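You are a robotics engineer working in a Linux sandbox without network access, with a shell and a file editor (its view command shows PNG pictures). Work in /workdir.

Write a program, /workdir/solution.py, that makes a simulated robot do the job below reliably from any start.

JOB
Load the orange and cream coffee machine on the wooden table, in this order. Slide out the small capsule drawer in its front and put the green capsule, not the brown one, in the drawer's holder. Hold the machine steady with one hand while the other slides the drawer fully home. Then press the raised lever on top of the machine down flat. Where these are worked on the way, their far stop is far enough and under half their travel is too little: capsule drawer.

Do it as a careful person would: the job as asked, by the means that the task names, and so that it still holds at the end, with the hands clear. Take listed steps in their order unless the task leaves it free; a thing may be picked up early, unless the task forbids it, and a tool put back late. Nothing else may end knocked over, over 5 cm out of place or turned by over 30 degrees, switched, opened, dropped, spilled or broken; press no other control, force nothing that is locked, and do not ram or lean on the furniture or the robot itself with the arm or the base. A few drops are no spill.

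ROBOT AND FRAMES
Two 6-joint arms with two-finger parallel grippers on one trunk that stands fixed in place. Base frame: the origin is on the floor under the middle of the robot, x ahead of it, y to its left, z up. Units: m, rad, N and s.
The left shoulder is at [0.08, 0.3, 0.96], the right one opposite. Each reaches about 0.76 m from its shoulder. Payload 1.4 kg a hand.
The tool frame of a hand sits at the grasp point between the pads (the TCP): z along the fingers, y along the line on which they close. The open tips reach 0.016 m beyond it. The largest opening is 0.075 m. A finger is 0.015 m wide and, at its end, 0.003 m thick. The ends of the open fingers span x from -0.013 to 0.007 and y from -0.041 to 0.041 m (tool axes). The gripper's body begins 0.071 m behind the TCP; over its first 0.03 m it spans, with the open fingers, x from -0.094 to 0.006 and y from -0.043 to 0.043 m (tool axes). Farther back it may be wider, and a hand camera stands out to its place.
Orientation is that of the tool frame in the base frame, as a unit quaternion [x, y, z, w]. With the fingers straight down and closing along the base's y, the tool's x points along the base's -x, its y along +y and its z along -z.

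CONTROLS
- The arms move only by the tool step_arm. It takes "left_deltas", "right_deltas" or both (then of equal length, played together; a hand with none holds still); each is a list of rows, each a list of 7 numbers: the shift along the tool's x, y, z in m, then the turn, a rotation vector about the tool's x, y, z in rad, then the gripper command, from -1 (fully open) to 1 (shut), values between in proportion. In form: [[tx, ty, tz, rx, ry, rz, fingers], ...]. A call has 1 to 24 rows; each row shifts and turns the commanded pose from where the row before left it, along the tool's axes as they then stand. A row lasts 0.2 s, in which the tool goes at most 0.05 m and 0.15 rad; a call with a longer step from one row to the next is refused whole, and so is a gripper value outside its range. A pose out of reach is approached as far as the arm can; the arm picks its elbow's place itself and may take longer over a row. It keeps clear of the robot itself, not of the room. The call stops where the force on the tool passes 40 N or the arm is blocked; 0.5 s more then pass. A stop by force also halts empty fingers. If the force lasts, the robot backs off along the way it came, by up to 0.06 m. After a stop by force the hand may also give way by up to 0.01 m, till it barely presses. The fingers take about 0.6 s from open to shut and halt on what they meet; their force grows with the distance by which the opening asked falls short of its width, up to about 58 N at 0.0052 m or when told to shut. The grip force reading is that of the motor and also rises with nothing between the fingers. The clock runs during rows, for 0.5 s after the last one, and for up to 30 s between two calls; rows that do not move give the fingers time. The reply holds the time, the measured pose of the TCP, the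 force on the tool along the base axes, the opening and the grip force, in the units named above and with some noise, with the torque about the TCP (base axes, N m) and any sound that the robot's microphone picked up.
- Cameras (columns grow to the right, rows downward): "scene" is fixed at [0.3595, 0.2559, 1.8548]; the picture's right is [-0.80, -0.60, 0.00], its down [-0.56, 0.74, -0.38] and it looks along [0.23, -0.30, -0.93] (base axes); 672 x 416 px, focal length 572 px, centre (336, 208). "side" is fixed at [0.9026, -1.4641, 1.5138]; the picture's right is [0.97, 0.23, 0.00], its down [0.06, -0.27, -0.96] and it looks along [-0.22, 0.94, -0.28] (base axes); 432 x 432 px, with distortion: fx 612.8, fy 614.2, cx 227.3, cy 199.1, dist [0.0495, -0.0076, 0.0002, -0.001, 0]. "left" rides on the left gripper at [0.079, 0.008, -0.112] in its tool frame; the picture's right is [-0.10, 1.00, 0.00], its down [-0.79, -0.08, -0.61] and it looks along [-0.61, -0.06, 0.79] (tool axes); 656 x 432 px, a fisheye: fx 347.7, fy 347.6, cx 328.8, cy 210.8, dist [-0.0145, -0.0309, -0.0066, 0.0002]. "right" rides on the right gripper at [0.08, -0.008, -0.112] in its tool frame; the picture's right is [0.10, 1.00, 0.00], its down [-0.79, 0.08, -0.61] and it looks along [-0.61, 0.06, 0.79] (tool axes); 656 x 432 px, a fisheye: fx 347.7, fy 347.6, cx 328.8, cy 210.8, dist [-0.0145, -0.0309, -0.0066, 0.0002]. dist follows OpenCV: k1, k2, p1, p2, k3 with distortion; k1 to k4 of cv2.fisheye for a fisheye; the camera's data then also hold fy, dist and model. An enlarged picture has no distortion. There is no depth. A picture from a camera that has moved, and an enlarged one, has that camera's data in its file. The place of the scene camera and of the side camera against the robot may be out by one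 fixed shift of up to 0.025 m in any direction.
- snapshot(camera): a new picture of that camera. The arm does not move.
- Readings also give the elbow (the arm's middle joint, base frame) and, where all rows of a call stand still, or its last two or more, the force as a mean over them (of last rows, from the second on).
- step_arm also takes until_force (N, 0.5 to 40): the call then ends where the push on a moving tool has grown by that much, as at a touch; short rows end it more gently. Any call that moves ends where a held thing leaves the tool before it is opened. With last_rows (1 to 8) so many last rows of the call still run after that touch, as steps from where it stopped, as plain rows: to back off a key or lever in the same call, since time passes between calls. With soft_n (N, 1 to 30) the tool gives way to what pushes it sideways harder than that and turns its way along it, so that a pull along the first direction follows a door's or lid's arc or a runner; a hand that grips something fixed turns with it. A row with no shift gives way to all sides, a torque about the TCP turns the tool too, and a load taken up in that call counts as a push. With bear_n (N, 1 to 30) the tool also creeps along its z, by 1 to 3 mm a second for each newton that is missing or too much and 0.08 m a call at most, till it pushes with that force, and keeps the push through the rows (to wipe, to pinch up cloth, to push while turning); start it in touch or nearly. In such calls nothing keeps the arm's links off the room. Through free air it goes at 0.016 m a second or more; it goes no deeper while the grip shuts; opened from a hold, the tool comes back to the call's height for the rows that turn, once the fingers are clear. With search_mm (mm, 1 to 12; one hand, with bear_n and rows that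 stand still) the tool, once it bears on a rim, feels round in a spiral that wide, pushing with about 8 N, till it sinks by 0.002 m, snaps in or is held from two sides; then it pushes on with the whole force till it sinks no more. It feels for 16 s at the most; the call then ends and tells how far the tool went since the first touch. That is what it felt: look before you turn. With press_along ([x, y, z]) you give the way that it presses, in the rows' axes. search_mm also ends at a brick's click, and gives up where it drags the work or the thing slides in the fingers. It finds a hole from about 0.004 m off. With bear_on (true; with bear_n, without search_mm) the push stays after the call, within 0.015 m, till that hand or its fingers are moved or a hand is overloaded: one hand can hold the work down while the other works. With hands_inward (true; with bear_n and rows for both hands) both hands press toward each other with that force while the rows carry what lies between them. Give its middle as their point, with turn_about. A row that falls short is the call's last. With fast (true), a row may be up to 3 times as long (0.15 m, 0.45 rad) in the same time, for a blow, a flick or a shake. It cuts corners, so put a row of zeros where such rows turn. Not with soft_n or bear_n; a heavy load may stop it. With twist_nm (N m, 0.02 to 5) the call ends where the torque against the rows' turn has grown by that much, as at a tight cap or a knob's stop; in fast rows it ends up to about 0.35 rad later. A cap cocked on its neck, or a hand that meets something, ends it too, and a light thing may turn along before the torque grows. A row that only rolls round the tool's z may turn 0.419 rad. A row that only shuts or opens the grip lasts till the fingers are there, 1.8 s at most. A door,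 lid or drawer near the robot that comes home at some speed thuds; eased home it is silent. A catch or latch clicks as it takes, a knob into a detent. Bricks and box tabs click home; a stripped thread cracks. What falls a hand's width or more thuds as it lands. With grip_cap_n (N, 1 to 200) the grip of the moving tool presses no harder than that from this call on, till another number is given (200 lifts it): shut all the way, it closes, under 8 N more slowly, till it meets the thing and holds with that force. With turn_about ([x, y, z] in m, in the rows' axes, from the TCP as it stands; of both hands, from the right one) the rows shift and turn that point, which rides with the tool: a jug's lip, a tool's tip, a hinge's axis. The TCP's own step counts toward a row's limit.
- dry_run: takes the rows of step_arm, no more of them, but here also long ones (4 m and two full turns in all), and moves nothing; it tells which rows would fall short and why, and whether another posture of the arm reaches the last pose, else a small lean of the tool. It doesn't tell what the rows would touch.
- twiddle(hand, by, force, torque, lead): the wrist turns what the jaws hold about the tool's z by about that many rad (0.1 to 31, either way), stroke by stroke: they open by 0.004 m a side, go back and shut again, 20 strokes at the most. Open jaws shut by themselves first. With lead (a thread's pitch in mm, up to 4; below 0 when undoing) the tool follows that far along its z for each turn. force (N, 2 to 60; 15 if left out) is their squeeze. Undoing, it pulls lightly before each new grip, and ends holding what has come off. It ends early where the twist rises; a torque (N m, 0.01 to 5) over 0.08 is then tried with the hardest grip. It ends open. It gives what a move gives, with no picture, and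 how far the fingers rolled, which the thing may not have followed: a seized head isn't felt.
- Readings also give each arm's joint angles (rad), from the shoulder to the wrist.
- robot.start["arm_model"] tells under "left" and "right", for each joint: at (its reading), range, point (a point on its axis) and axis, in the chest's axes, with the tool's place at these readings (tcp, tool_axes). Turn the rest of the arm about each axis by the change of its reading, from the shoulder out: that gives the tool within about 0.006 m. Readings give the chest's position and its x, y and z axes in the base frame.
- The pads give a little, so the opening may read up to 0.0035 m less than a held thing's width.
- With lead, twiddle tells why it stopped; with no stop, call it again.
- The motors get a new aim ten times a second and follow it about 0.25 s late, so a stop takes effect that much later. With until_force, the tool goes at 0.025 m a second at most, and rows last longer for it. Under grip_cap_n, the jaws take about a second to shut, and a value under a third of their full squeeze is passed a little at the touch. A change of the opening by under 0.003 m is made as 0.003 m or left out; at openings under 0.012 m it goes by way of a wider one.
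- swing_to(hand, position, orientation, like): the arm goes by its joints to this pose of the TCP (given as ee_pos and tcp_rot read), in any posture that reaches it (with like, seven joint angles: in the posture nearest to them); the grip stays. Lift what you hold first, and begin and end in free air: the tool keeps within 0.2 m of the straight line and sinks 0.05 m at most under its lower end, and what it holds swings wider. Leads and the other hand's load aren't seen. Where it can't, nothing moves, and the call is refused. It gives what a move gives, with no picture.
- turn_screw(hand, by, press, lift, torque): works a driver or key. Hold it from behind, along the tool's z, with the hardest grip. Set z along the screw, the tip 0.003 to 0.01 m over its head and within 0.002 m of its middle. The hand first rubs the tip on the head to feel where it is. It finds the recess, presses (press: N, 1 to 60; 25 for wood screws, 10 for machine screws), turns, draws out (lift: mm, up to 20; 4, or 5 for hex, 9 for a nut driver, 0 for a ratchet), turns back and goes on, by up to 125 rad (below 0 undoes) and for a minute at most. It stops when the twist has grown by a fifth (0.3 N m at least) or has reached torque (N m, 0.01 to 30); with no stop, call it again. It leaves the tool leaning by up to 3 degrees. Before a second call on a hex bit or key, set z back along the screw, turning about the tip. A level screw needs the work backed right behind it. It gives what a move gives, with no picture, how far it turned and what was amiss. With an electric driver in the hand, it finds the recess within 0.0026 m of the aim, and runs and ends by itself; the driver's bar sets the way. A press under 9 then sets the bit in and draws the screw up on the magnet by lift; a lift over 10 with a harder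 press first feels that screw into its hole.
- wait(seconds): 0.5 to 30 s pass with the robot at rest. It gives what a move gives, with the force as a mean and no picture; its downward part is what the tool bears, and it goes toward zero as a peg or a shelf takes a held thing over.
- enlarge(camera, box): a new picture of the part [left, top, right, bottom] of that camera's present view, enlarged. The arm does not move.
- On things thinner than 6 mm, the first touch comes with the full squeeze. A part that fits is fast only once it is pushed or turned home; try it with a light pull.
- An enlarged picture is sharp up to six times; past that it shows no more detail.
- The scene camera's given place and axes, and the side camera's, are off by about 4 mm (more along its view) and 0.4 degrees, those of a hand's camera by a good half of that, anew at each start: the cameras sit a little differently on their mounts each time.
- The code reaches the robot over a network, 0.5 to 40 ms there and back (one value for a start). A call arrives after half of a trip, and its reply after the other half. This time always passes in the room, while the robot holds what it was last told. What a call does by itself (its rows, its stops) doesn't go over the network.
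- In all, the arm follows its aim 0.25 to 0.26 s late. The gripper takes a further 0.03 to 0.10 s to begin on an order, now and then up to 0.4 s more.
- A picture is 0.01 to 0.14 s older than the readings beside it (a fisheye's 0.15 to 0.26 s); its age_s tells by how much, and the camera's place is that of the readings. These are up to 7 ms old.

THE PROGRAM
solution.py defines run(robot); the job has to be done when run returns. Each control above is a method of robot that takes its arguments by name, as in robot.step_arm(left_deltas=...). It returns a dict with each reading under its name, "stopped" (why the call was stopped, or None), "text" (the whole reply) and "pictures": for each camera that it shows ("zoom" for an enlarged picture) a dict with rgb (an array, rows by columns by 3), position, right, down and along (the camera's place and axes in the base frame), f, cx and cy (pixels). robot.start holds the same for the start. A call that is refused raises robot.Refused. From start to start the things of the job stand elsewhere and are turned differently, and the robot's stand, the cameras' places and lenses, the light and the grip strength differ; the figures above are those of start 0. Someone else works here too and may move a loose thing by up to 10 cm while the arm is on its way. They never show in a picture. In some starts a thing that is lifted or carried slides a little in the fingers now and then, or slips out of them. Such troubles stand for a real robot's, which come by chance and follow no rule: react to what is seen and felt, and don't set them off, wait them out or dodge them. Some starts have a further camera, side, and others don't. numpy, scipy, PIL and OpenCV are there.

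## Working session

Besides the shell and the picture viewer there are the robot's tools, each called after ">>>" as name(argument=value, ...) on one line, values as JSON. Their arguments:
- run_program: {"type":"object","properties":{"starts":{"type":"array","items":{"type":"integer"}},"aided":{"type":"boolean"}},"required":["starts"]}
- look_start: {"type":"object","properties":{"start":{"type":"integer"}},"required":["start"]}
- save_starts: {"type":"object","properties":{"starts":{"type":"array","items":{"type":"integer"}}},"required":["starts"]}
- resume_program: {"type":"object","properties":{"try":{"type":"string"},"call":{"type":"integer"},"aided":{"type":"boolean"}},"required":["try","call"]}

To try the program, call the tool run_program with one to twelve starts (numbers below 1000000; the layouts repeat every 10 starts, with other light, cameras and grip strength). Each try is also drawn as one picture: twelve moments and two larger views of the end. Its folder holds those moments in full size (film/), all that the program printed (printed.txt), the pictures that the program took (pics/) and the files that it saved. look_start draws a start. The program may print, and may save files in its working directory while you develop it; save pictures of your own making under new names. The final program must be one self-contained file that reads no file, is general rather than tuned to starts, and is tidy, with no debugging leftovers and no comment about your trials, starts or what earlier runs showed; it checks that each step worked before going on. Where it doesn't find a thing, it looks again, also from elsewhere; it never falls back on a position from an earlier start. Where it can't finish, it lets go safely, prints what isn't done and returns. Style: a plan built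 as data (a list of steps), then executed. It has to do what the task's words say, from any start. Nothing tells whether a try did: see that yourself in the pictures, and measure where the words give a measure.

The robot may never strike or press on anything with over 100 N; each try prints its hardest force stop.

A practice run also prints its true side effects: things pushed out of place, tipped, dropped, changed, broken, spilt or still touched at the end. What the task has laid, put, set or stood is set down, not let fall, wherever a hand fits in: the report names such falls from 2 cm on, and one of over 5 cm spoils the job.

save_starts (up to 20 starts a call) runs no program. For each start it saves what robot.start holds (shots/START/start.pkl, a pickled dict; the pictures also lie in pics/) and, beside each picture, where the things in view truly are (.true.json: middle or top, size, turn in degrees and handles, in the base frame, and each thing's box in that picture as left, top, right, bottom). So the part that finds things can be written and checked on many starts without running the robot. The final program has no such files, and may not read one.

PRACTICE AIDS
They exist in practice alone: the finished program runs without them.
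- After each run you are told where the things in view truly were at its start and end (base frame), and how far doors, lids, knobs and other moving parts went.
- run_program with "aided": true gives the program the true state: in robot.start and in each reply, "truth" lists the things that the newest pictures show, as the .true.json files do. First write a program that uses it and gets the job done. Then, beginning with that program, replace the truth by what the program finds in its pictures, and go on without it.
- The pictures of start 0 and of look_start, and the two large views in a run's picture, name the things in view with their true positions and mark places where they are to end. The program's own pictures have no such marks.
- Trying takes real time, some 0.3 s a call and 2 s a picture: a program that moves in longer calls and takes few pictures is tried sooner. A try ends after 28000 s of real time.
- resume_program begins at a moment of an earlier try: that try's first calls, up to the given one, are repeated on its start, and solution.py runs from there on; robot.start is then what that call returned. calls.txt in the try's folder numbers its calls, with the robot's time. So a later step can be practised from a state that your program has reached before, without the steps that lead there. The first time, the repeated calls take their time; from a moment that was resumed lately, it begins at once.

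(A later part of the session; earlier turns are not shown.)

>>> run_program(starts=[3010,3121,3232,3343,3454,3565,3676,3787,3898,3909,4020,4138])

```text
start 3010: the program ran to its end; ended at 346 s after 214 calls; force stops 0; side effects: none; picture: runs/053_start3010/film.png
truly, at the start (base frame, m): capsule drawer middle [0.576, 0.042, 0.924], slid to 0.0 (shut 0.0, open 0.072); coffee capsule middle [0.506, -0.181, 0.764], turned -28.0 degrees; capsule holder top [0.599, 0.037, 0.924], turned -103.0 degrees; capsule coffee machine middle [0.687, 0.017, 0.871], turned -103.0 degrees; piercing lever middle [0.66, 0.023, 1.079], turned to 54.3 degrees (shut 0.0, open 55.0); crumb of crust middle [0.428, 0.244, 0.753], turned -46.0 degrees; crumb of crust middle [0.405, 0.228, 0.751], turned 22.0 degrees; crumb of crust middle [0.45, 0.224, 0.752], turned -113.0 degrees; crumb of crust middle [0.475, 0.24, 0.752], turned 180.0 degrees; coffee capsule middle [0.5, -0.24, 0.764], turned -180.0 degrees; napkin middle [0.477, 0.387, 0.751], its own corners [[0.62, 0.525, 0.751], [0.36, 0.532, 0.753], [0.345, 0.266, 0.751], [0.605, 0.259, 0.752]], 100% lying open; short coffee button middle [0.606, 0.075, 0.995], slid to -0.0 (shut 0.0, open 0.002); mandarin middle [0.708, 0.27, 0.779], turned 180.0 degrees; fruit bowl middle [0.75, 0.27, 0.779], turned -180.0 degrees; long coffee button middle [0.588, -0.001, 0.995], slid to -0.0 (shut 0.0, open 0.002); mandarin middle [0.763, 0.242, 0.778], turned 180.0 degrees
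truly, at the end (base frame, m): capsule drawer middle [0.575, 0.041, 0.924], slid to 0.0 (shut 0.0, open 0.072); coffee capsule middle [0.596, 0.036, 0.939], turned -146.0 degrees; capsule holder top [0.598, 0.036, 0.924], turned -103.0 degrees; capsule coffee machine middle [0.687, 0.016, 0.871], turned -103.0 degrees; piercing lever middle [0.621, 0.031, 1.004], turned to 0.8 degrees (shut 0.0, open 55.0); napkin middle [0.477, 0.387, 0.751], its own corners [[0.62, 0.525, 0.751], [0.36, 0.532, 0.753], [0.345, 0.266, 0.751], [0.605, 0.259, 0.752]], 100% lying open; crumb of crust middle [0.428, 0.244, 0.753], turned -46.0 degrees; crumb of crust middle [0.405, 0.228, 0.751], turned 22.0 degrees; crumb of crust middle [0.475, 0.24, 0.752], turned 180.0 degrees; coffee capsule middle [0.5, -0.24, 0.764], turned -180.0 degrees; short coffee button middle [0.605, 0.074, 0.995], slid to -0.0 (shut 0.0, open 0.002)
truly, parts that move: capsule drawer slides from 0 (shut) to 72 (open) mm: 0 at the start, 0 to 69.8 on the way, 0 at the end; piercing lever turns from 0 (shut) to 55 (open) degrees: 54.3 at the start, 0.8 to 54.5 on the way, 0.8 at the end; short coffee button slides from 0 (shut) to 2 (open) mm: -0 at the start, -0 to -0 on the way, -0 at the end; long coffee button slides from 0 (shut) to 2 (open) mm: -0 at the start, -0 to -0 on the way, -0 at the end
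Could not pick up the green capsule: there is no room to take the capsule.
Done: the capsule is in, the drawer is home and the lever is flat.

start 3121: the program ran to its end; ended at 239 s after 150 calls; force stops 0; side effects: none; picture: runs/053_start3121/film.png
truly, at the start (base frame, m): capsule drawer middle [0.56, -0.018, 0.924], slid to 0.0001 (shut 0.0, open 0.072); coffee capsule middle [0.419, -0.075, 0.764], turned -150.0 degrees; capsule holder top [0.582, -0.009, 0.924], turned -69.0 degrees; capsule coffee machine middle [0.667, 0.023, 0.871], turned -69.0 degrees; piercing lever middle [0.641, 0.013, 1.079], turned to 54.3 degrees (shut 0.0, open 55.0); coffee capsule middle [0.4, -0.24, 0.764], turned -180.0 degrees; crumb of crust middle [0.375, 0.24, 0.752], turned 180.0 degrees; crumb of crust middle [0.328, 0.244, 0.753], turned -46.0 degrees; crumb of crust middle [0.35, 0.224, 0.752], turned -113.0 degrees; napkin middle [0.377, 0.387, 0.751], its own corners [[0.52, 0.525, 0.751], [0.26, 0.532, 0.753], [0.245, 0.266, 0.751], [0.505, 0.259, 0.752]], 100% lying open; crumb of crust middle [0.305, 0.228, 0.751], turned 22.0 degrees; mandarin middle [0.608, 0.27, 0.779], turned 180.0 degrees; fruit bowl middle [0.65, 0.27, 0.779], turned -180.0 degrees; mandarin middle [0.663, 0.242, 0.778], turned 180.0 degrees; mandarin middle [0.672, 0.299, 0.779], turned -179.0 degrees; baguette middle [0.65, 0.48, 0.776], turned 180.0 degrees
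truly, at the end (base frame, m): capsule drawer middle [0.56, -0.018, 0.924], slid to 0.0 (shut 0.0, open 0.072); coffee capsule middle [0.578, -0.012, 0.939], turned -161.0 degrees; capsule holder top [0.582, -0.009, 0.924], turned -69.0 degrees; capsule coffee machine middle [0.667, 0.023, 0.871], turned -69.0 degrees; piercing lever middle [0.604, -0.001, 1.004], turned to 0.8 degrees (shut 0.0, open 55.0); napkin middle [0.377, 0.387, 0.751], its own corners [[0.52, 0.525, 0.751], [0.26, 0.532, 0.753], [0.245, 0.266, 0.751], [0.505, 0.259, 0.752]], 100% lying open; crumb of crust middle [0.328, 0.244, 0.753], turned -46.0 degrees; crumb of crust middle [0.375, 0.24, 0.752], turned 180.0 degrees; crumb of crust middle [0.305, 0.228, 0.751], turned 22.0 degrees; crumb of crust middle [0.35, 0.224, 0.752], turned -113.0 degrees; coffee capsule middle [0.4, -0.24, 0.764], turned -180.0 degrees; mandarin middle [0.608, 0.27, 0.779], turned 180.0 degrees; baguette middle [0.65, 0.48, 0.776], turned 180.0 degrees; fruit bowl middle [0.65, 0.27, 0.779], turned -180.0 degrees; mandarin middle [0.672, 0.299, 0.779], turned -179.0 degrees; mandarin middle [0.663, 0.242, 0.778], turned 180.0 degrees
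truly, parts that move: capsule drawer slides from 0 (shut) to 72 (open) mm: 0.1 at the start, 0 to 69.4 on the way, 0 at the end; piercing lever turns from 0 (shut) to 55 (open) degrees: 54.3 at the start, 0.8 to 54.5 on the way, 0.8 at the end; long coffee button slides from 0 (shut) to 2 (open) mm: -0 at the start, -0 to -0 on the way, -0 at the end; short coffee button slides from 0 (shut) to 2 (open) mm: -0 at the start, -0 to -0 on the way, -0 at the end; radio tuning knob turns from 0 (shut) to 270 (open) degrees: 0 at the start, 0 to 0 on the way, 0 at the end; radio volume knob turns from 0 (shut) to 270 (open) degrees: 0 at the start, 0 to 0 on the way, 0 at the end
Done: the capsule is in, the drawer is home and the lever is flat.

start 3232: the program ran to its end; ended at 237 s after 150 calls; force stops 0; side effects: none; picture: runs/053_start3232/film.png
truly, at the start (base frame, m): capsule drawer middle [0.488, 0.03, 0.924], slid to 0.0001 (shut 0.0, open 0.072); coffee capsule middle [0.355, -0.065, 0.764], turned -158.0 degrees; capsule holder top [0.511, 0.03, 0.924], turned -90.0 degrees; capsule coffee machine middle [0.602, 0.03, 0.871], turned -90.0 degrees; piercing lever middle [0.575, 0.03, 1.079], turned to 54.4 degrees (shut 0.0, open 55.0); coffee capsule middle [0.35, -0.24, 0.764], turned -180.0 degrees; crumb of crust middle [0.325, 0.24, 0.752], turned 180.0 degrees; napkin middle [0.327, 0.387, 0.751], its own corners [[0.47, 0.525, 0.751], [0.21, 0.532, 0.753], [0.195, 0.266, 0.751], [0.455, 0.259, 0.752]], 100% lying open; crumb of crust middle [0.3, 0.224, 0.752], turned -113.0 degrees; crumb of crust middle [0.278, 0.244, 0.753], turned -46.0 degrees; mandarin middle [0.558, 0.27, 0.779], turned 180.0 degrees;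 crumb of crust middle [0.255, 0.228, 0.751], turned 22.0 degrees; fruit bowl middle [0.6, 0.27, 0.779], turned -180.0 degrees; mandarin middle [0.613, 0.242, 0.778], turned 180.0 degrees; mandarin middle [0.622, 0.299, 0.779], turned -179.0 degrees; short coffee button middle [0.51, 0.069, 0.995], slid to -0.0 (shut 0.0, open 0.002)
truly, at the end (base frame, m): capsule drawer middle [0.488, 0.03, 0.924], slid to 0.0 (shut 0.0, open 0.072); coffee capsule middle [0.507, 0.03, 0.939], turned 148.0 degrees; capsule holder top [0.511, 0.03, 0.924], turned -90.0 degrees; capsule coffee machine middle [0.602, 0.03, 0.871], turned -90.0 degrees; piercing lever middle [0.535, 0.03, 1.003], turned to 0.6 degrees (shut 0.0, open 55.0); napkin middle [0.327, 0.387, 0.751], its own corners [[0.47, 0.525, 0.751], [0.21, 0.532, 0.753], [0.195, 0.266, 0.751], [0.455, 0.259, 0.752]], 100% lying open; coffee capsule middle [0.35, -0.24, 0.764], turned -180.0 degrees; crumb of crust middle [0.278, 0.244, 0.753], turned -46.0 degrees; crumb of crust middle [0.325, 0.24, 0.752], turned 180.0 degrees; crumb of crust middle [0.3, 0.224, 0.752], turned -113.0 degrees; crumb of crust middle [0.255, 0.228, 0.751], turned 22.0 degrees; mandarin middle [0.558, 0.27, 0.779], turned 180.0 degrees; short coffee button middle [0.509, 0.069, 0.995], slid to -0.0 (shut 0.0, open 0.002); baguette middle [0.6, 0.48, 0.776], turned 180.0 degrees; fruit bowl middle [0.6, 0.27, 0.779], turned -180.0 degrees; mandarin middle [0.622, 0.299, 0.779], turned -179.0 degrees
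truly, parts that move: capsule drawer slides from 0 (shut) to 72 (open) mm: 0.1 at the start, 0 to 70.2 on the way, 0 at the end; piercing lever turns from 0 (shut) to 55 (open) degrees: 54.4 at the start, 0.6 to 54.4 on the way, 0.6 at the end; short coffee button slides from 0 (shut) to 2 (open) mm: -0 at the start, -0 to -0 on the way, -0 at the end; long coffee button slides from 0 (shut) to 2 (open) mm: -0 at the start, -0 to -0 on the way, -0 at the end
Done: the capsule is in, the drawer is home and the lever is flat.

start 3343: the program ran to its end; ended at 265 s after 159 calls; force stops 0; side effects: none; picture: runs/053_start3343/film.png
truly, at the start (base frame, m): capsule drawer middle [0.59, -0.011, 0.924], slid to 0.0001 (shut 0.0, open 0.072); coffee capsule middle [0.447, 0.048, 0.764], turned -90.0 degrees; capsule holder top [0.613, -0.013, 0.924], turned -95.0 degrees; capsule coffee machine middle [0.704, -0.021, 0.871], turned -95.0 degrees; piercing lever middle [0.676, -0.019, 1.079], turned to 54.3 degrees (shut 0.0, open 55.0); coffee capsule middle [0.396, -0.028, 0.764], turned 135.0 degrees; long coffee button middle [0.608, -0.052, 0.995], slid to -0.0 (shut 0.0, open 0.002); tea towel middle [0.572, -0.573, 1.037], its own corners [[0.661, -0.478, 0.911], [0.473, -0.657, 0.913], [0.491, -0.667, 0.918], [0.67, -0.483, 0.921]], 6% lying open; short coffee button middle [0.615, 0.026, 0.995], slid to -0.0 (shut 0.0, open 0.002); capsule coffee machine plug middle [0.807, -0.31, 0.771], turned 134.0 degrees
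truly, at the end (base frame, m): capsule drawer middle [0.59, -0.011, 0.924], slid to 0.0 (shut 0.0, open 0.072); coffee capsule middle [0.61, -0.01, 0.939], turned -64.0 degrees; capsule holder top [0.613, -0.013, 0.924], turned -95.0 degrees; capsule coffee machine middle [0.703, -0.021, 0.871], turned -95.0 degrees; piercing lever middle [0.636, -0.015, 1.003], turned to 0.3 degrees (shut 0.0, open 55.0); tea towel middle [0.572, -0.573, 1.037], its own corners [[0.661, -0.478, 0.911], [0.473, -0.657, 0.913], [0.491, -0.667, 0.918], [0.67, -0.483, 0.921]], 6% lying open; coffee capsule middle [0.396, -0.028, 0.764], turned 135.0 degrees
truly, parts that move: capsule drawer slides from 0 (shut) to 72 (open) mm: 0.1 at the start, 0 to 72 on the way, 0 at the end; piercing lever turns from 0 (shut) to 55 (open) degrees: 54.3 at the start, 0.3 to 54.4 on the way, 0.3 at the end; long coffee button slides from 0 (shut) to 2 (open) mm: -0 at the start, -0 to -0 on the way, -0 at the end; short coffee button slides from 0 (shut) to 2 (open) mm: -0 at the start, -0 to -0 on the way, -0 at the end; radio tuning knob turns from 0 (shut) to 270 (open) degrees: 0 at the start, 0 to 0 on the way, 0 at the end
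Done: the capsule is in, the drawer is home and the lever is flat.

start 3454: the program ran to its end; ended at 242 s after 156 calls; force stops 0; side effects: none; picture: runs/053_start3454/film.png
truly, at the start (base frame, m): capsule drawer middle [0.521, -0.111, 0.924], slid to 0.0001 (shut 0.0, open 0.072); coffee capsule middle [0.397, -0.132, 0.764], turned -99.0 degrees; capsule holder top [0.539, -0.097, 0.924], turned -52.0 degrees; capsule coffee machine middle [0.611, -0.041, 0.871], turned -52.0 degrees; piercing lever middle [0.589, -0.058, 1.079], turned to 54.3 degrees (shut 0.0, open 55.0); coffee capsule middle [0.4, -0.24, 0.764], turned -180.0 degrees; crumb of crust middle [0.375, 0.24, 0.752], turned 180.0 degrees; crumb of crust middle [0.328, 0.244, 0.753], turned -46.0 degrees; crumb of crust middle [0.35, 0.224, 0.752], turned -113.0 degrees; napkin middle [0.377, 0.387, 0.751], its own corners [[0.52, 0.525, 0.751], [0.26, 0.532, 0.753], [0.245, 0.266, 0.751], [0.505, 0.259, 0.752]], 100% lying open; crumb of crust middle [0.305, 0.228, 0.751], turned 22.0 degrees; mandarin middle [0.608, 0.27, 0.779], turned 180.0 degrees; long coffee button middle [0.562, -0.128, 0.995], slid to -0.0 (shut 0.0, open 0.002); fruit bowl middle [0.65, 0.27, 0.779], turned -180.0 degrees; short coffee button middle [0.514, -0.067, 0.995], slid to -0.0 (shut 0.0, open 0.002); mandarin middle [0.663, 0.242, 0.778], turned 180.0 degrees
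truly, at the end (base frame, m): capsule drawer middle [0.521, -0.112, 0.924], slid to 0.0 (shut 0.0, open 0.072); coffee capsule middle [0.535, -0.1, 0.939], turned -30.0 degrees; capsule holder top [0.54, -0.097, 0.924], turned -52.0 degrees; capsule coffee machine middle [0.611, -0.041, 0.871], turned -52.0 degrees; piercing lever middle [0.558, -0.082, 1.002], turned to 0.1 degrees (shut 0.0, open 55.0); napkin middle [0.377, 0.387, 0.751], its own corners [[0.52, 0.525, 0.751], [0.26, 0.532, 0.753], [0.245, 0.266, 0.751], [0.505, 0.259, 0.752]], 100% lying open; coffee capsule middle [0.4, -0.24, 0.764], turned -180.0 degrees; crumb of crust middle [0.328, 0.244, 0.753], turned -46.0 degrees; crumb of crust middle [0.305, 0.228, 0.751], turned 22.0 degrees; crumb of crust middle [0.375, 0.24, 0.752], turned 180.0 degrees; crumb of crust middle [0.35, 0.224, 0.752], turned -113.0 degrees; long coffee button middle [0.562, -0.129, 0.995], slid to -0.0 (shut 0.0, open 0.002); short coffee button middle [0.514, -0.067, 0.995], slid to -0.0 (shut 0.0, open 0.002); mandarin middle [0.608, 0.27, 0.779], turned 180.0 degrees; baguette middle [0.65, 0.48, 0.776], turned 180.0 degrees; fruit bowl middle [0.65, 0.27, 0.779], turned -180.0 degrees
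truly, parts that move: capsule drawer slides from 0 (shut) to 72 (open) mm: 0.1 at the start, 0 to 69.5 on the way, 0 at the end; piercing lever turns from 0 (shut) to 55 (open) degrees: 54.3 at the start, 0.1 to 54.5 on the way, 0.1 at the end; long coffee button slides from 0 (shut) to 2 (open) mm: -0 at the start, -0 to -0 on the way, -0 at the end; short coffee button slides from 0 (shut) to 2 (open) mm: -0 at the start, -0 to -0 on the way, -0 at the end
Done: the capsule is in, the drawer is home and the lever is flat.

start 3565: the program ran to its end; ended at 238 s after 154 calls; force stops 0; side effects: none; picture: runs/053_start3565/film.png
truly, at the start (base frame, m): capsule drawer middle [0.537, 0.102, 0.924], slid to 0.0001 (shut 0.0, open 0.072); coffee capsule middle [0.385, -0.022, 0.764], turned -61.0 degrees; capsule holder top [0.56, 0.105, 0.924], turned -83.0 degrees; capsule coffee machine middle [0.65, 0.116, 0.871], turned -83.0 degrees; piercing lever middle [0.623, 0.113, 1.079], turned to 54.4 degrees (shut 0.0, open 55.0); crumb of crust middle [0.375, 0.34, 0.752], turned 180.0 degrees; crumb of crust middle [0.35, 0.324, 0.752], turned -113.0 degrees; crumb of crust middle [0.328, 0.344, 0.753], turned -46.0 degrees; crumb of crust middle [0.305, 0.328, 0.751], turned 22.0 degrees; coffee capsule middle [0.4, -0.14, 0.764], turned -180.0 degrees; napkin middle [0.377, 0.487, 0.751], its own corners [[0.52, 0.625, 0.751], [0.26, 0.632, 0.753], [0.245, 0.366, 0.751], [0.505, 0.359, 0.752]], 100% lying open; short coffee button middle [0.553, 0.143, 0.995], slid to -0.0 (shut 0.0, open 0.002); mandarin middle [0.608, 0.37, 0.779], turned 180.0 degrees; fruit bowl middle [0.65, 0.37, 0.779], turned -180.0 degrees; mandarin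 middle [0.663, 0.342, 0.778], turned 180.0 degrees; long coffee button middle [0.563, 0.066, 0.995], slid to -0.0 (shut 0.0, open 0.002)
truly, at the end (base frame, m): capsule drawer middle [0.537, 0.101, 0.924], slid to 0.0 (shut 0.0, open 0.072); coffee capsule middle [0.558, 0.102, 0.939], turned -7.0 degrees; capsule holder top [0.56, 0.104, 0.924], turned -82.0 degrees; capsule coffee machine middle [0.65, 0.116, 0.871], turned -82.0 degrees; piercing lever middle [0.583, 0.107, 1.002], turned to 0.0 degrees (shut 0.0, open 55.0); crumb of crust middle [0.328, 0.344, 0.753], turned -46.0 degrees; crumb of crust middle [0.305, 0.328, 0.751], turned 22.0 degrees; crumb of crust middle [0.35, 0.324, 0.752], turned -113.0 degrees; crumb of crust middle [0.375, 0.34, 0.752], turned 180.0 degrees; napkin middle [0.377, 0.487, 0.751], its own corners [[0.52, 0.625, 0.751], [0.26, 0.632, 0.753], [0.245, 0.366, 0.751], [0.505, 0.359, 0.752]], 100% lying open; short coffee button middle [0.553, 0.142, 0.995], slid to -0.0 (shut 0.0, open 0.002); coffee capsule middle [0.4, -0.14, 0.764], turned -180.0 degrees; mandarin middle [0.608, 0.37, 0.779], turned 180.0 degrees; long coffee button middle [0.563, 0.065, 0.995], slid to -0.0 (shut 0.0, open 0.002); fruit bowl middle [0.65, 0.37, 0.779], turned -180.0 degrees; mandarin middle [0.663, 0.342, 0.778], turned 180.0 degrees
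truly, parts that move: capsule drawer slides from 0 (shut) to 72 (open) mm: 0.1 at the start, 0 to 72 on the way, 0 at the end; piercing lever turns from 0 (shut) to 55 (open) degrees: 54.4 at the start, 0 to 54.4 on the way, 0 at the end; short coffee button slides from 0 (shut) to 2 (open) mm: -0 at the start, -0 to -0 on the way, -0 at the end; long coffee button slides from 0 (shut) to 2 (open) mm: -0 at the start, -0 to -0 on the way, -0 at the end
Done: the capsule is in, the drawer is home and the lever is flat.

start 3676: the program ran to its end; ended at 232 s after 145 calls; force stops 0; side effects: none; picture: runs/053_start3676/film.png
truly, at the start (base frame, m): capsule drawer middle [0.528, -0.011, 0.924], slid to 0.0001 (shut 0.0, open 0.072); coffee capsule middle [0.459, -0.163, 0.764], turned -139.0 degrees; capsule holder top [0.551, -0.003, 0.924], turned -72.0 degrees; capsule coffee machine middle [0.637, 0.025, 0.871], turned -72.0 degrees; piercing lever middle [0.611, 0.016, 1.079], turned to 54.3 degrees (shut 0.0, open 55.0); coffee capsule middle [0.45, -0.24, 0.764], turned -180.0 degrees; crumb of crust middle [0.378, 0.244, 0.753], turned -46.0 degrees; crumb of crust middle [0.425, 0.24, 0.752], turned 180.0 degrees; crumb of crust middle [0.4, 0.224, 0.752], turned -113.0 degrees; crumb of crust middle [0.355, 0.228, 0.751], turned 22.0 degrees; napkin middle [0.427, 0.387, 0.751], its own corners [[0.57, 0.525, 0.751], [0.31, 0.532, 0.753], [0.295, 0.266, 0.751], [0.555, 0.259, 0.752]], 100% lying open; mandarin middle [0.658, 0.27, 0.779], turned 180.0 degrees; short coffee button middle [0.537, 0.033, 0.995], slid to -0.0 (shut 0.0, open 0.002); fruit bowl middle [0.7, 0.27, 0.779], turned -180.0 degrees; long coffee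 button middle [0.561, -0.041, 0.995], slid to -0.0 (shut 0.0, open 0.002); mandarin middle [0.713, 0.242, 0.778], turned 180.0 degrees
truly, at the end (base frame, m): capsule drawer middle [0.528, -0.01, 0.924], slid to 0.0 (shut 0.0, open 0.072); coffee capsule middle [0.547, -0.006, 0.939], turned -109.0 degrees; capsule holder top [0.551, -0.003, 0.924], turned -72.0 degrees; capsule coffee machine middle [0.637, 0.025, 0.871], turned -72.0 degrees; piercing lever middle [0.573, 0.004, 1.003], turned to 0.4 degrees (shut 0.0, open 55.0); napkin middle [0.427, 0.387, 0.751], its own corners [[0.57, 0.525, 0.751], [0.31, 0.532, 0.753], [0.295, 0.266, 0.751], [0.555, 0.259, 0.752]], 100% lying open; crumb of crust middle [0.378, 0.244, 0.753], turned -46.0 degrees; crumb of crust middle [0.355, 0.228, 0.751], turned 22.0 degrees; coffee capsule middle [0.45, -0.24, 0.764], turned -180.0 degrees; crumb of crust middle [0.4, 0.224, 0.752], turned -113.0 degrees; crumb of crust middle [0.425, 0.24, 0.752], turned 180.0 degrees; long coffee button middle [0.561, -0.041, 0.995], slid to -0.0 (shut 0.0, open 0.002); short coffee button middle [0.537, 0.034, 0.995], slid to -0.0 (shut 0.0, open 0.002); mandarin middle [0.658, 0.27, 0.779], turned 180.0 degrees
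truly, parts that move: capsule drawer slides from 0 (shut) to 72 (open) mm: 0.1 at the start, 0 to 68.4 on the way, 0 at the end; piercing lever turns from 0 (shut) to 55 (open) degrees: 54.3 at the start, 0.4 to 54.4 on the way, 0.4 at the end; short coffee button slides from 0 (shut) to 2 (open) mm: -0 at the start, -0 to -0 on the way, -0 at the end; long coffee button slides from 0 (shut) to 2 (open) mm: -0 at the start, -0 to -0 on the way, -0 at the end
Done: the capsule is in, the drawer is home and the lever is flat.

start 3787: the program ran to its end; ended at 244 s after 157 calls; force stops 0; side effects: none; picture: runs/053_start3787/film.png
truly, at the start (base frame, m): capsule drawer middle [0.506, 0.04, 0.924], slid to 0.0 (shut 0.0, open 0.072); coffee capsule middle [0.381, -0.09, 0.764], turned -112.0 degrees; capsule holder top [0.528, 0.032, 0.924], turned -109.0 degrees; capsule coffee machine middle [0.614, 0.003, 0.871], turned -109.0 degrees; piercing lever middle [0.588, 0.012, 1.079], turned to 54.3 degrees (shut 0.0, open 55.0); coffee capsule middle [0.4, -0.24, 0.764], turned -180.0 degrees; crumb of crust middle [0.375, 0.24, 0.752], turned 180.0 degrees; napkin middle [0.377, 0.387, 0.751], its own corners [[0.52, 0.525, 0.751], [0.26, 0.532, 0.753], [0.245, 0.266, 0.751], [0.505, 0.259, 0.752]], 100% lying open; crumb of crust middle [0.328, 0.244, 0.753], turned -46.0 degrees; crumb of crust middle [0.35, 0.224, 0.752], turned -113.0 degrees; crumb of crust middle [0.305, 0.228, 0.751], turned 22.0 degrees; mandarin middle [0.608, 0.27, 0.779], turned 180.0 degrees; fruit bowl middle [0.65, 0.27, 0.779], turned -180.0 degrees; mandarin middle [0.663, 0.242, 0.778], turned 180.0 degrees; mandarin middle [0.672, 0.299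, 0.779], turned -179.0 degrees; short coffee button middle [0.539, 0.07, 0.995], slid to -0.0 (shut 0.0, open 0.002)
truly, at the end (base frame, m): capsule drawer middle [0.506, 0.04, 0.924], slid to 0.0 (shut 0.0, open 0.072); coffee capsule middle [0.526, 0.035, 0.939], turned -46.0 degrees; capsule holder top [0.528, 0.033, 0.924], turned -109.0 degrees; capsule coffee machine middle [0.614, 0.004, 0.871], turned -109.0 degrees; piercing lever middle [0.55, 0.025, 1.003], turned to 0.5 degrees (shut 0.0, open 55.0); napkin middle [0.377, 0.387, 0.751], its own corners [[0.52, 0.525, 0.751], [0.26, 0.532, 0.753], [0.245, 0.266, 0.751], [0.505, 0.259, 0.752]], 100% lying open; coffee capsule middle [0.4, -0.24, 0.764], turned -180.0 degrees; crumb of crust middle [0.328, 0.244, 0.753], turned -46.0 degrees; crumb of crust middle [0.375, 0.24, 0.752], turned 180.0 degrees; crumb of crust middle [0.305, 0.228, 0.751], turned 22.0 degrees; crumb of crust middle [0.35, 0.224, 0.752], turned -113.0 degrees; mandarin middle [0.608, 0.27, 0.779], turned 180.0 degrees; short coffee button middle [0.539, 0.07, 0.995], slid to -0.0 (shut 0.0, open 0.002); baguette middle [0.65, 0.48, 0.776], turned 180.0 degrees; fruit bowl middle [0.65, 0.27, 0.779], turned -180.0 degrees; long coffee button middle [0.514, -0.004, 0.995], slid to -0.0 (shut 0.0, open 0.002)
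truly, parts that move: capsule drawer slides from 0 (shut) to 72 (open) mm: 0 at the start, 0 to 72 on the way, 0 at the end; piercing lever turns from 0 (shut) to 55 (open) degrees: 54.3 at the start, 0.5 to 54.4 on the way, 0.5 at the end; short coffee button slides from 0 (shut) to 2 (open) mm: -0 at the start, -0 to -0 on the way, -0 at the end; long coffee button slides from 0 (shut) to 2 (open) mm: -0 at the start, -0 to -0 on the way, -0 at the end
Done: the capsule is in, the drawer is home and the lever is flat.

start 3898: the program ran to its end; ended at 240 s after 156 calls; force stops 0; side effects: none; picture: runs/053_start3898/film.png
truly, at the start (base frame, m): capsule drawer middle [0.552, -0.026, 0.924], slid to 0.0001 (shut 0.0, open 0.072); coffee capsule middle [0.404, -0.208, 0.764], turned 95.0 degrees; capsule holder top [0.572, -0.039, 0.924], turned -124.0 degrees; capsule coffee machine middle [0.647, -0.09, 0.871], turned -124.0 degrees; piercing lever middle [0.624, -0.075, 1.079], turned to 54.3 degrees (shut 0.0, open 55.0); coffee capsule middle [0.4, -0.29, 0.764], turned -180.0 degrees; napkin middle [0.377, 0.337, 0.751], its own corners [[0.52, 0.475, 0.751], [0.26, 0.482, 0.753], [0.245, 0.216, 0.751], [0.505, 0.209, 0.752]], 100% lying open; crumb of crust middle [0.375, 0.19, 0.752], turned 180.0 degrees; crumb of crust middle [0.328, 0.194, 0.753], turned -46.0 degrees; crumb of crust middle [0.35, 0.174, 0.752], turned -113.0 degrees; crumb of crust middle [0.305, 0.178, 0.751], turned 22.0 degrees; mandarin middle [0.608, 0.22, 0.779], turned 180.0 degrees; fruit bowl middle [0.65, 0.22, 0.779], turned -180.0 degrees; mandarin middle [0.672, 0.249, 0.779], turned -179.0 degrees; long coffee button middle [0.548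, -0.07, 0.995], slid to -0.0 (shut 0.0, open 0.002); baguette middle [0.65, 0.43, 0.776], turned 180.0 degrees
truly, at the end (base frame, m): capsule drawer middle [0.553, -0.026, 0.924], slid to 0.0 (shut 0.0, open 0.072); coffee capsule middle [0.572, -0.037, 0.939], turned 116.0 degrees; capsule holder top [0.572, -0.039, 0.924], turned -124.0 degrees; capsule coffee machine middle [0.647, -0.09, 0.871], turned -124.0 degrees; piercing lever middle [0.591, -0.052, 1.002], turned to -0.0 degrees (shut 0.0, open 55.0); napkin middle [0.377, 0.337, 0.751], its own corners [[0.52, 0.475, 0.751], [0.26, 0.482, 0.753], [0.245, 0.216, 0.751], [0.505, 0.209, 0.752]], 100% lying open; coffee capsule middle [0.4, -0.29, 0.764], turned -180.0 degrees; crumb of crust middle [0.328, 0.194, 0.753], turned -46.0 degrees; crumb of crust middle [0.375, 0.19, 0.752], turned 180.0 degrees; crumb of crust middle [0.305, 0.178, 0.751], turned 22.0 degrees; crumb of crust middle [0.35, 0.174, 0.752], turned -113.0 degrees; long coffee button middle [0.548, -0.07, 0.995], slid to -0.0 (shut 0.0, open 0.002); mandarin middle [0.608, 0.22, 0.779], turned 180.0 degrees; baguette middle [0.65, 0.43, 0.776], turned 180.0 degrees; fruit bowl middle [0.65, 0.22, 0.779], turned -180.0 degrees; mandarin middle [0.672, 0.249, 0.779], turned -179.0 degrees
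truly, parts that move: capsule drawer slides from 0 (shut) to 72 (open) mm: 0.1 at the start, 0 to 71.2 on the way, 0 at the end; piercing lever turns from 0 (shut) to 55 (open) degrees: 54.3 at the start, -0 to 54.4 on the way, -0 at the end; long coffee button slides from 0 (shut) to 2 (open) mm: -0 at the start, -0 to -0 on the way, -0 at the end; short coffee button slides from 0 (shut) to 2 (open) mm: -0 at the start, -0 to -0 on the way, -0 at the end
Done: the capsule is in, the drawer is home and the lever is flat.

start 3909: the program ran to its end; ended at 241 s after 151 calls; force stops 0; side effects: none; picture: runs/053_start3909/film.png
truly, at the start (base frame, m): capsule drawer middle [0.517, 0.012, 0.924], slid to 0.0001 (shut 0.0, open 0.072); coffee capsule middle [0.385, -0.064, 0.764], turned -62.0 degrees; capsule holder top [0.54, 0.006, 0.924], turned -105.0 degrees; capsule coffee machine middle [0.627, -0.018, 0.871], turned -105.0 degrees; piercing lever middle [0.6, -0.01, 1.079], turned to 54.3 degrees (shut 0.0, open 55.0); coffee capsule middle [0.4, -0.24, 0.764], turned -180.0 degrees; crumb of crust middle [0.375, 0.24, 0.752], turned 180.0 degrees; napkin middle [0.377, 0.387, 0.751], its own corners [[0.52, 0.525, 0.751], [0.26, 0.532, 0.753], [0.245, 0.266, 0.751], [0.505, 0.259, 0.752]], 100% lying open; crumb of crust middle [0.328, 0.244, 0.753], turned -46.0 degrees; crumb of crust middle [0.35, 0.224, 0.752], turned -113.0 degrees; crumb of crust middle [0.305, 0.228, 0.751], turned 22.0 degrees; mandarin middle [0.608, 0.27, 0.779], turned 180.0 degrees; fruit bowl middle [0.65, 0.27, 0.779], turned -180.0 degrees; mandarin middle [0.663, 0.242, 0.778], turned 180.0 degrees; mandarin middle [0.672, 0.299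, 0.779], turned -179.0 degrees; long coffee button middle [0.528, -0.031, 0.995], slid to -0.0 (shut 0.0, open 0.002)
truly, at the end (base frame, m): capsule drawer middle [0.517, 0.012, 0.924], slid to 0.0 (shut 0.0, open 0.072); coffee capsule middle [0.535, 0.007, 0.939], turned -134.0 degrees; capsule holder top [0.54, 0.006, 0.924], turned -105.0 degrees; capsule coffee machine middle [0.627, -0.018, 0.871], turned -105.0 degrees; piercing lever middle [0.562, 0.0, 1.004], turned to 0.8 degrees (shut 0.0, open 55.0); napkin middle [0.377, 0.387, 0.751], its own corners [[0.52, 0.525, 0.751], [0.26, 0.532, 0.753], [0.245, 0.266, 0.751], [0.505, 0.259, 0.752]], 100% lying open; coffee capsule middle [0.4, -0.24, 0.764], turned -180.0 degrees; crumb of crust middle [0.328, 0.244, 0.753], turned -46.0 degrees; crumb of crust middle [0.305, 0.228, 0.751], turned 22.0 degrees; crumb of crust middle [0.375, 0.24, 0.752], turned 180.0 degrees; crumb of crust middle [0.35, 0.224, 0.752], turned -113.0 degrees; mandarin middle [0.608, 0.27, 0.779], turned 180.0 degrees; long coffee button middle [0.528, -0.031, 0.995], slid to -0.0 (shut 0.0, open 0.002); baguette middle [0.65, 0.48, 0.776], turned 180.0 degrees; short coffee button middle [0.548, 0.044, 0.995], slid to -0.0 (shut 0.0, open 0.002); fruit bowl middle [0.65, 0.27, 0.779], turned -180.0 degrees
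truly, parts that move: capsule drawer slides from 0 (shut) to 72 (open) mm: 0.1 at the start, 0 to 69 on the way, 0 at the end; piercing lever turns from 0 (shut) to 55 (open) degrees: 54.3 at the start, 0.8 to 54.4 on the way, 0.8 at the end; long coffee button slides from 0 (shut) to 2 (open) mm: -0 at the start, -0 to -0 on the way, -0 at the end; short coffee button slides from 0 (shut) to 2 (open) mm: -0 at the start, -0 to -0 on the way, -0 at the end
Done: the capsule is in, the drawer is home and the lever is flat.

start 4020: the program ran to its end; ended at 243 s after 154 calls; force stops 0; side effects: none; picture: runs/053_start4020/film.png
truly, at the start (base frame, m): capsule drawer middle [0.576, 0.042, 0.924], slid to 0.0 (shut 0.0, open 0.072); coffee capsule middle [0.506, -0.181, 0.764], turned -28.0 degrees; capsule holder top [0.599, 0.037, 0.924], turned -103.0 degrees; capsule coffee machine middle [0.687, 0.017, 0.871], turned -103.0 degrees; piercing lever middle [0.66, 0.023, 1.079], turned to 54.3 degrees (shut 0.0, open 55.0); crumb of crust middle [0.428, 0.244, 0.753], turned -46.0 degrees; crumb of crust middle [0.405, 0.228, 0.751], turned 22.0 degrees; crumb of crust middle [0.45, 0.224, 0.752], turned -113.0 degrees; crumb of crust middle [0.475, 0.24, 0.752], turned 180.0 degrees; coffee capsule middle [0.5, -0.24, 0.764], turned -180.0 degrees; napkin middle [0.477, 0.387, 0.751], its own corners [[0.62, 0.525, 0.751], [0.36, 0.532, 0.753], [0.345, 0.266, 0.751], [0.605, 0.259, 0.752]], 100% lying open; short coffee button middle [0.606, 0.075, 0.995], slid to -0.0 (shut 0.0, open 0.002); mandarin middle [0.708, 0.27, 0.779], turned 180.0 degrees; fruit bowl middle [0.75, 0.27, 0.779], turned -180.0 degrees; long coffee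 button middle [0.588, -0.001, 0.995], slid to -0.0 (shut 0.0, open 0.002); mandarin middle [0.763, 0.242, 0.778], turned 180.0 degrees
truly, at the end (base frame, m): capsule drawer middle [0.575, 0.041, 0.924], slid to 0.0 (shut 0.0, open 0.072); coffee capsule middle [0.596, 0.04, 0.939], turned 23.0 degrees; capsule holder top [0.599, 0.036, 0.924], turned -103.0 degrees; capsule coffee machine middle [0.687, 0.016, 0.871], turned -103.0 degrees; piercing lever middle [0.621, 0.031, 1.002], turned to 0.1 degrees (shut 0.0, open 55.0); napkin middle [0.477, 0.387, 0.751], its own corners [[0.62, 0.525, 0.751], [0.36, 0.532, 0.753], [0.345, 0.266, 0.751], [0.605, 0.259, 0.752]], 100% lying open; crumb of crust middle [0.428, 0.244, 0.753], turned -46.0 degrees; crumb of crust middle [0.405, 0.228, 0.751], turned 22.0 degrees; crumb of crust middle [0.475, 0.24, 0.752], turned 180.0 degrees; coffee capsule middle [0.5, -0.24, 0.764], turned -180.0 degrees; short coffee button middle [0.605, 0.075, 0.995], slid to -0.0 (shut 0.0, open 0.002)
truly, parts that move: capsule drawer slides from 0 (shut) to 72 (open) mm: 0 at the start, 0 to 72 on the way, 0 at the end; piercing lever turns from 0 (shut) to 55 (open) degrees: 54.3 at the start, 0.1 to 54.4 on the way, 0.1 at the end; short coffee button slides from 0 (shut) to 2 (open) mm: -0 at the start, -0 to -0 on the way, -0 at the end; long coffee button slides from 0 (shut) to 2 (open) mm: -0 at the start, -0 to -0 on the way, -0 at the end
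Done: the capsule is in, the drawer is home and the lever is flat.

start 4138: the program ran to its end; ended at 245 s after 151 calls; force stops 0; side effects: none; picture: runs/053_start4138/film.png
truly, at the start (base frame, m): capsule drawer middle [0.552, -0.026, 0.924], slid to 0.0001 (shut 0.0, open 0.072); coffee capsule middle [0.404, -0.208, 0.764], turned 95.0 degrees; capsule holder top [0.572, -0.039, 0.924], turned -124.0 degrees; capsule coffee machine middle [0.647, -0.09, 0.871], turned -124.0 degrees; piercing lever middle [0.624, -0.075, 1.079], turned to 54.3 degrees (shut 0.0, open 55.0); coffee capsule middle [0.4, -0.29, 0.764], turned -180.0 degrees; napkin middle [0.377, 0.337, 0.751], its own corners [[0.52, 0.475, 0.751], [0.26, 0.482, 0.753], [0.245, 0.216, 0.751], [0.505, 0.209, 0.752]], 100% lying open; crumb of crust middle [0.375, 0.19, 0.752], turned 180.0 degrees; crumb of crust middle [0.328, 0.194, 0.753], turned -46.0 degrees; crumb of crust middle [0.35, 0.174, 0.752], turned -113.0 degrees; crumb of crust middle [0.305, 0.178, 0.751], turned 22.0 degrees; mandarin middle [0.608, 0.22, 0.779], turned 180.0 degrees; fruit bowl middle [0.65, 0.22, 0.779], turned -180.0 degrees; long coffee button middle [0.548, -0.07, 0.995], slid to -0.0 (shut 0.0, open 0.002); mandarin middle [0.672, 0.249, 0.779], turned -179.0 degrees; baguette middle [0.65, 0.43, 0.776], turned 180.0 degrees
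truly, at the end (base frame, m): capsule drawer middle [0.552, -0.027, 0.924], slid to 0.0 (shut 0.0, open 0.072); coffee capsule middle [0.569, -0.038, 0.939], turned 120.0 degrees; capsule holder top [0.571, -0.04, 0.924], turned -124.0 degrees; capsule coffee machine middle [0.646, -0.091, 0.871], turned -124.0 degrees; piercing lever middle [0.591, -0.053, 1.003], turned to 0.4 degrees (shut 0.0, open 55.0); napkin middle [0.377, 0.337, 0.751], its own corners [[0.52, 0.475, 0.751], [0.26, 0.482, 0.753], [0.245, 0.216, 0.751], [0.505, 0.209, 0.752]], 100% lying open; coffee capsule middle [0.4, -0.29, 0.764], turned -180.0 degrees; crumb of crust middle [0.328, 0.194, 0.753], turned -46.0 degrees; crumb of crust middle [0.375, 0.19, 0.752], turned 180.0 degrees; crumb of crust middle [0.305, 0.178, 0.751], turned 22.0 degrees; crumb of crust middle [0.35, 0.174, 0.752], turned -113.0 degrees; long coffee button middle [0.548, -0.071, 0.995], slid to -0.0 (shut 0.0, open 0.002); mandarin middle [0.608, 0.22, 0.779], turned 180.0 degrees; baguette middle [0.65, 0.43, 0.776], turned 180.0 degrees; fruit bowl middle [0.65, 0.22, 0.779], turned -180.0 degrees; mandarin middle [0.672, 0.249, 0.779], turned -179.0 degrees
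truly, parts that move: capsule drawer slides from 0 (shut) to 72 (open) mm: 0.1 at the start, 0 to 69.9 on the way, 0 at the end; piercing lever turns from 0 (shut) to 55 (open) degrees: 54.3 at the start, 0.4 to 54.4 on the way, 0.4 at the end; long coffee button slides from 0 (shut) to 2 (open) mm: -0 at the start, -0 to -0 on the way, -0 at the end; short coffee button slides from 0 (shut) to 2 (open) mm: -0 at the start, -0 to -0 on the way, -0 at the end
Done: the capsule is in, the drawer is home and the lever is flat.
```

```bash
cd /workdir && cmp solution.py final_v6.py && echo same && ls runs/053_start3010 && cat runs/053_start3010/printed.txt && ls runs/053_start3010/pics | head -100
```

```text
same
calls.txt
film
film.png
pics
printed.txt
solution.py
Could not pick up the green capsule: there is no room to take the capsule.
Done: the capsule is in, the drawer is home and the lever is flat.
000_left.json
000_left.png
000_right.json
000_right.png
000_scene.json
000_scene.png
000_side.json
000_side.png
001_zoom.json
001_zoom.png
002_zoom.json
002_zoom.png
006_zoom.json
006_zoom.png
008_zoom.json
008_zoom.png
013_zoom.json
013_zoom.png
016_zoom.json
016_zoom.png
022_zoom.json
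022_zoom.png
025_zoom.json
025_zoom.png
034_zoom.json
034_zoom.png
038_zoom.json
038_zoom.png
048_zoom.json
048_zoom.png
049_zoom.json
049_zoom.png
050_zoom.json
050_zoom.png
053_zoom.json
053_zoom.png
057_zoom.json
057_zoom.png
061_zoom.json
061_zoom.png
065_zoom.json
065_zoom.png
068_zoom.json
068_zoom.png
070_zoom.json
070_zoom.png
072_zoom.json
072_zoom.png
083_zoom.json
083_zoom.png
093_zoom.json
093_zoom.png
094_zoom.json
094_zoom.png
097_zoom.json
097_zoom.png
101_zoom.json
101_zoom.png
103_zoom.json
103_zoom.png
105_zoom.json
105_zoom.png
108_zoom.json
108_zoom.png
119_zoom.json
119_zoom.png
120_zoom.json
120_zoom.png
121_zoom.json
121_zoom.png
122_zoom.json
122_zoom.png
123_zoom.json
123_zoom.png
124_zoom.json
124_zoom.png
126_zoom.json
126_zoom.png
130_zoom.json
130_zoom.png
132_zoom.json
132_zoom.png
134_zoom.json
134_zoom.png
140_zoom.json
140_zoom.png
141_zoom.json
141_zoom.png
144_zoom.json
144_zoom.png
145_zoom.json
145_zoom.png
148_zoom.json
148_zoom.png
149_zoom.json
149_zoom.png
163_zoom.json
163_zoom.png
164_zoom.json
164_zoom.png
```

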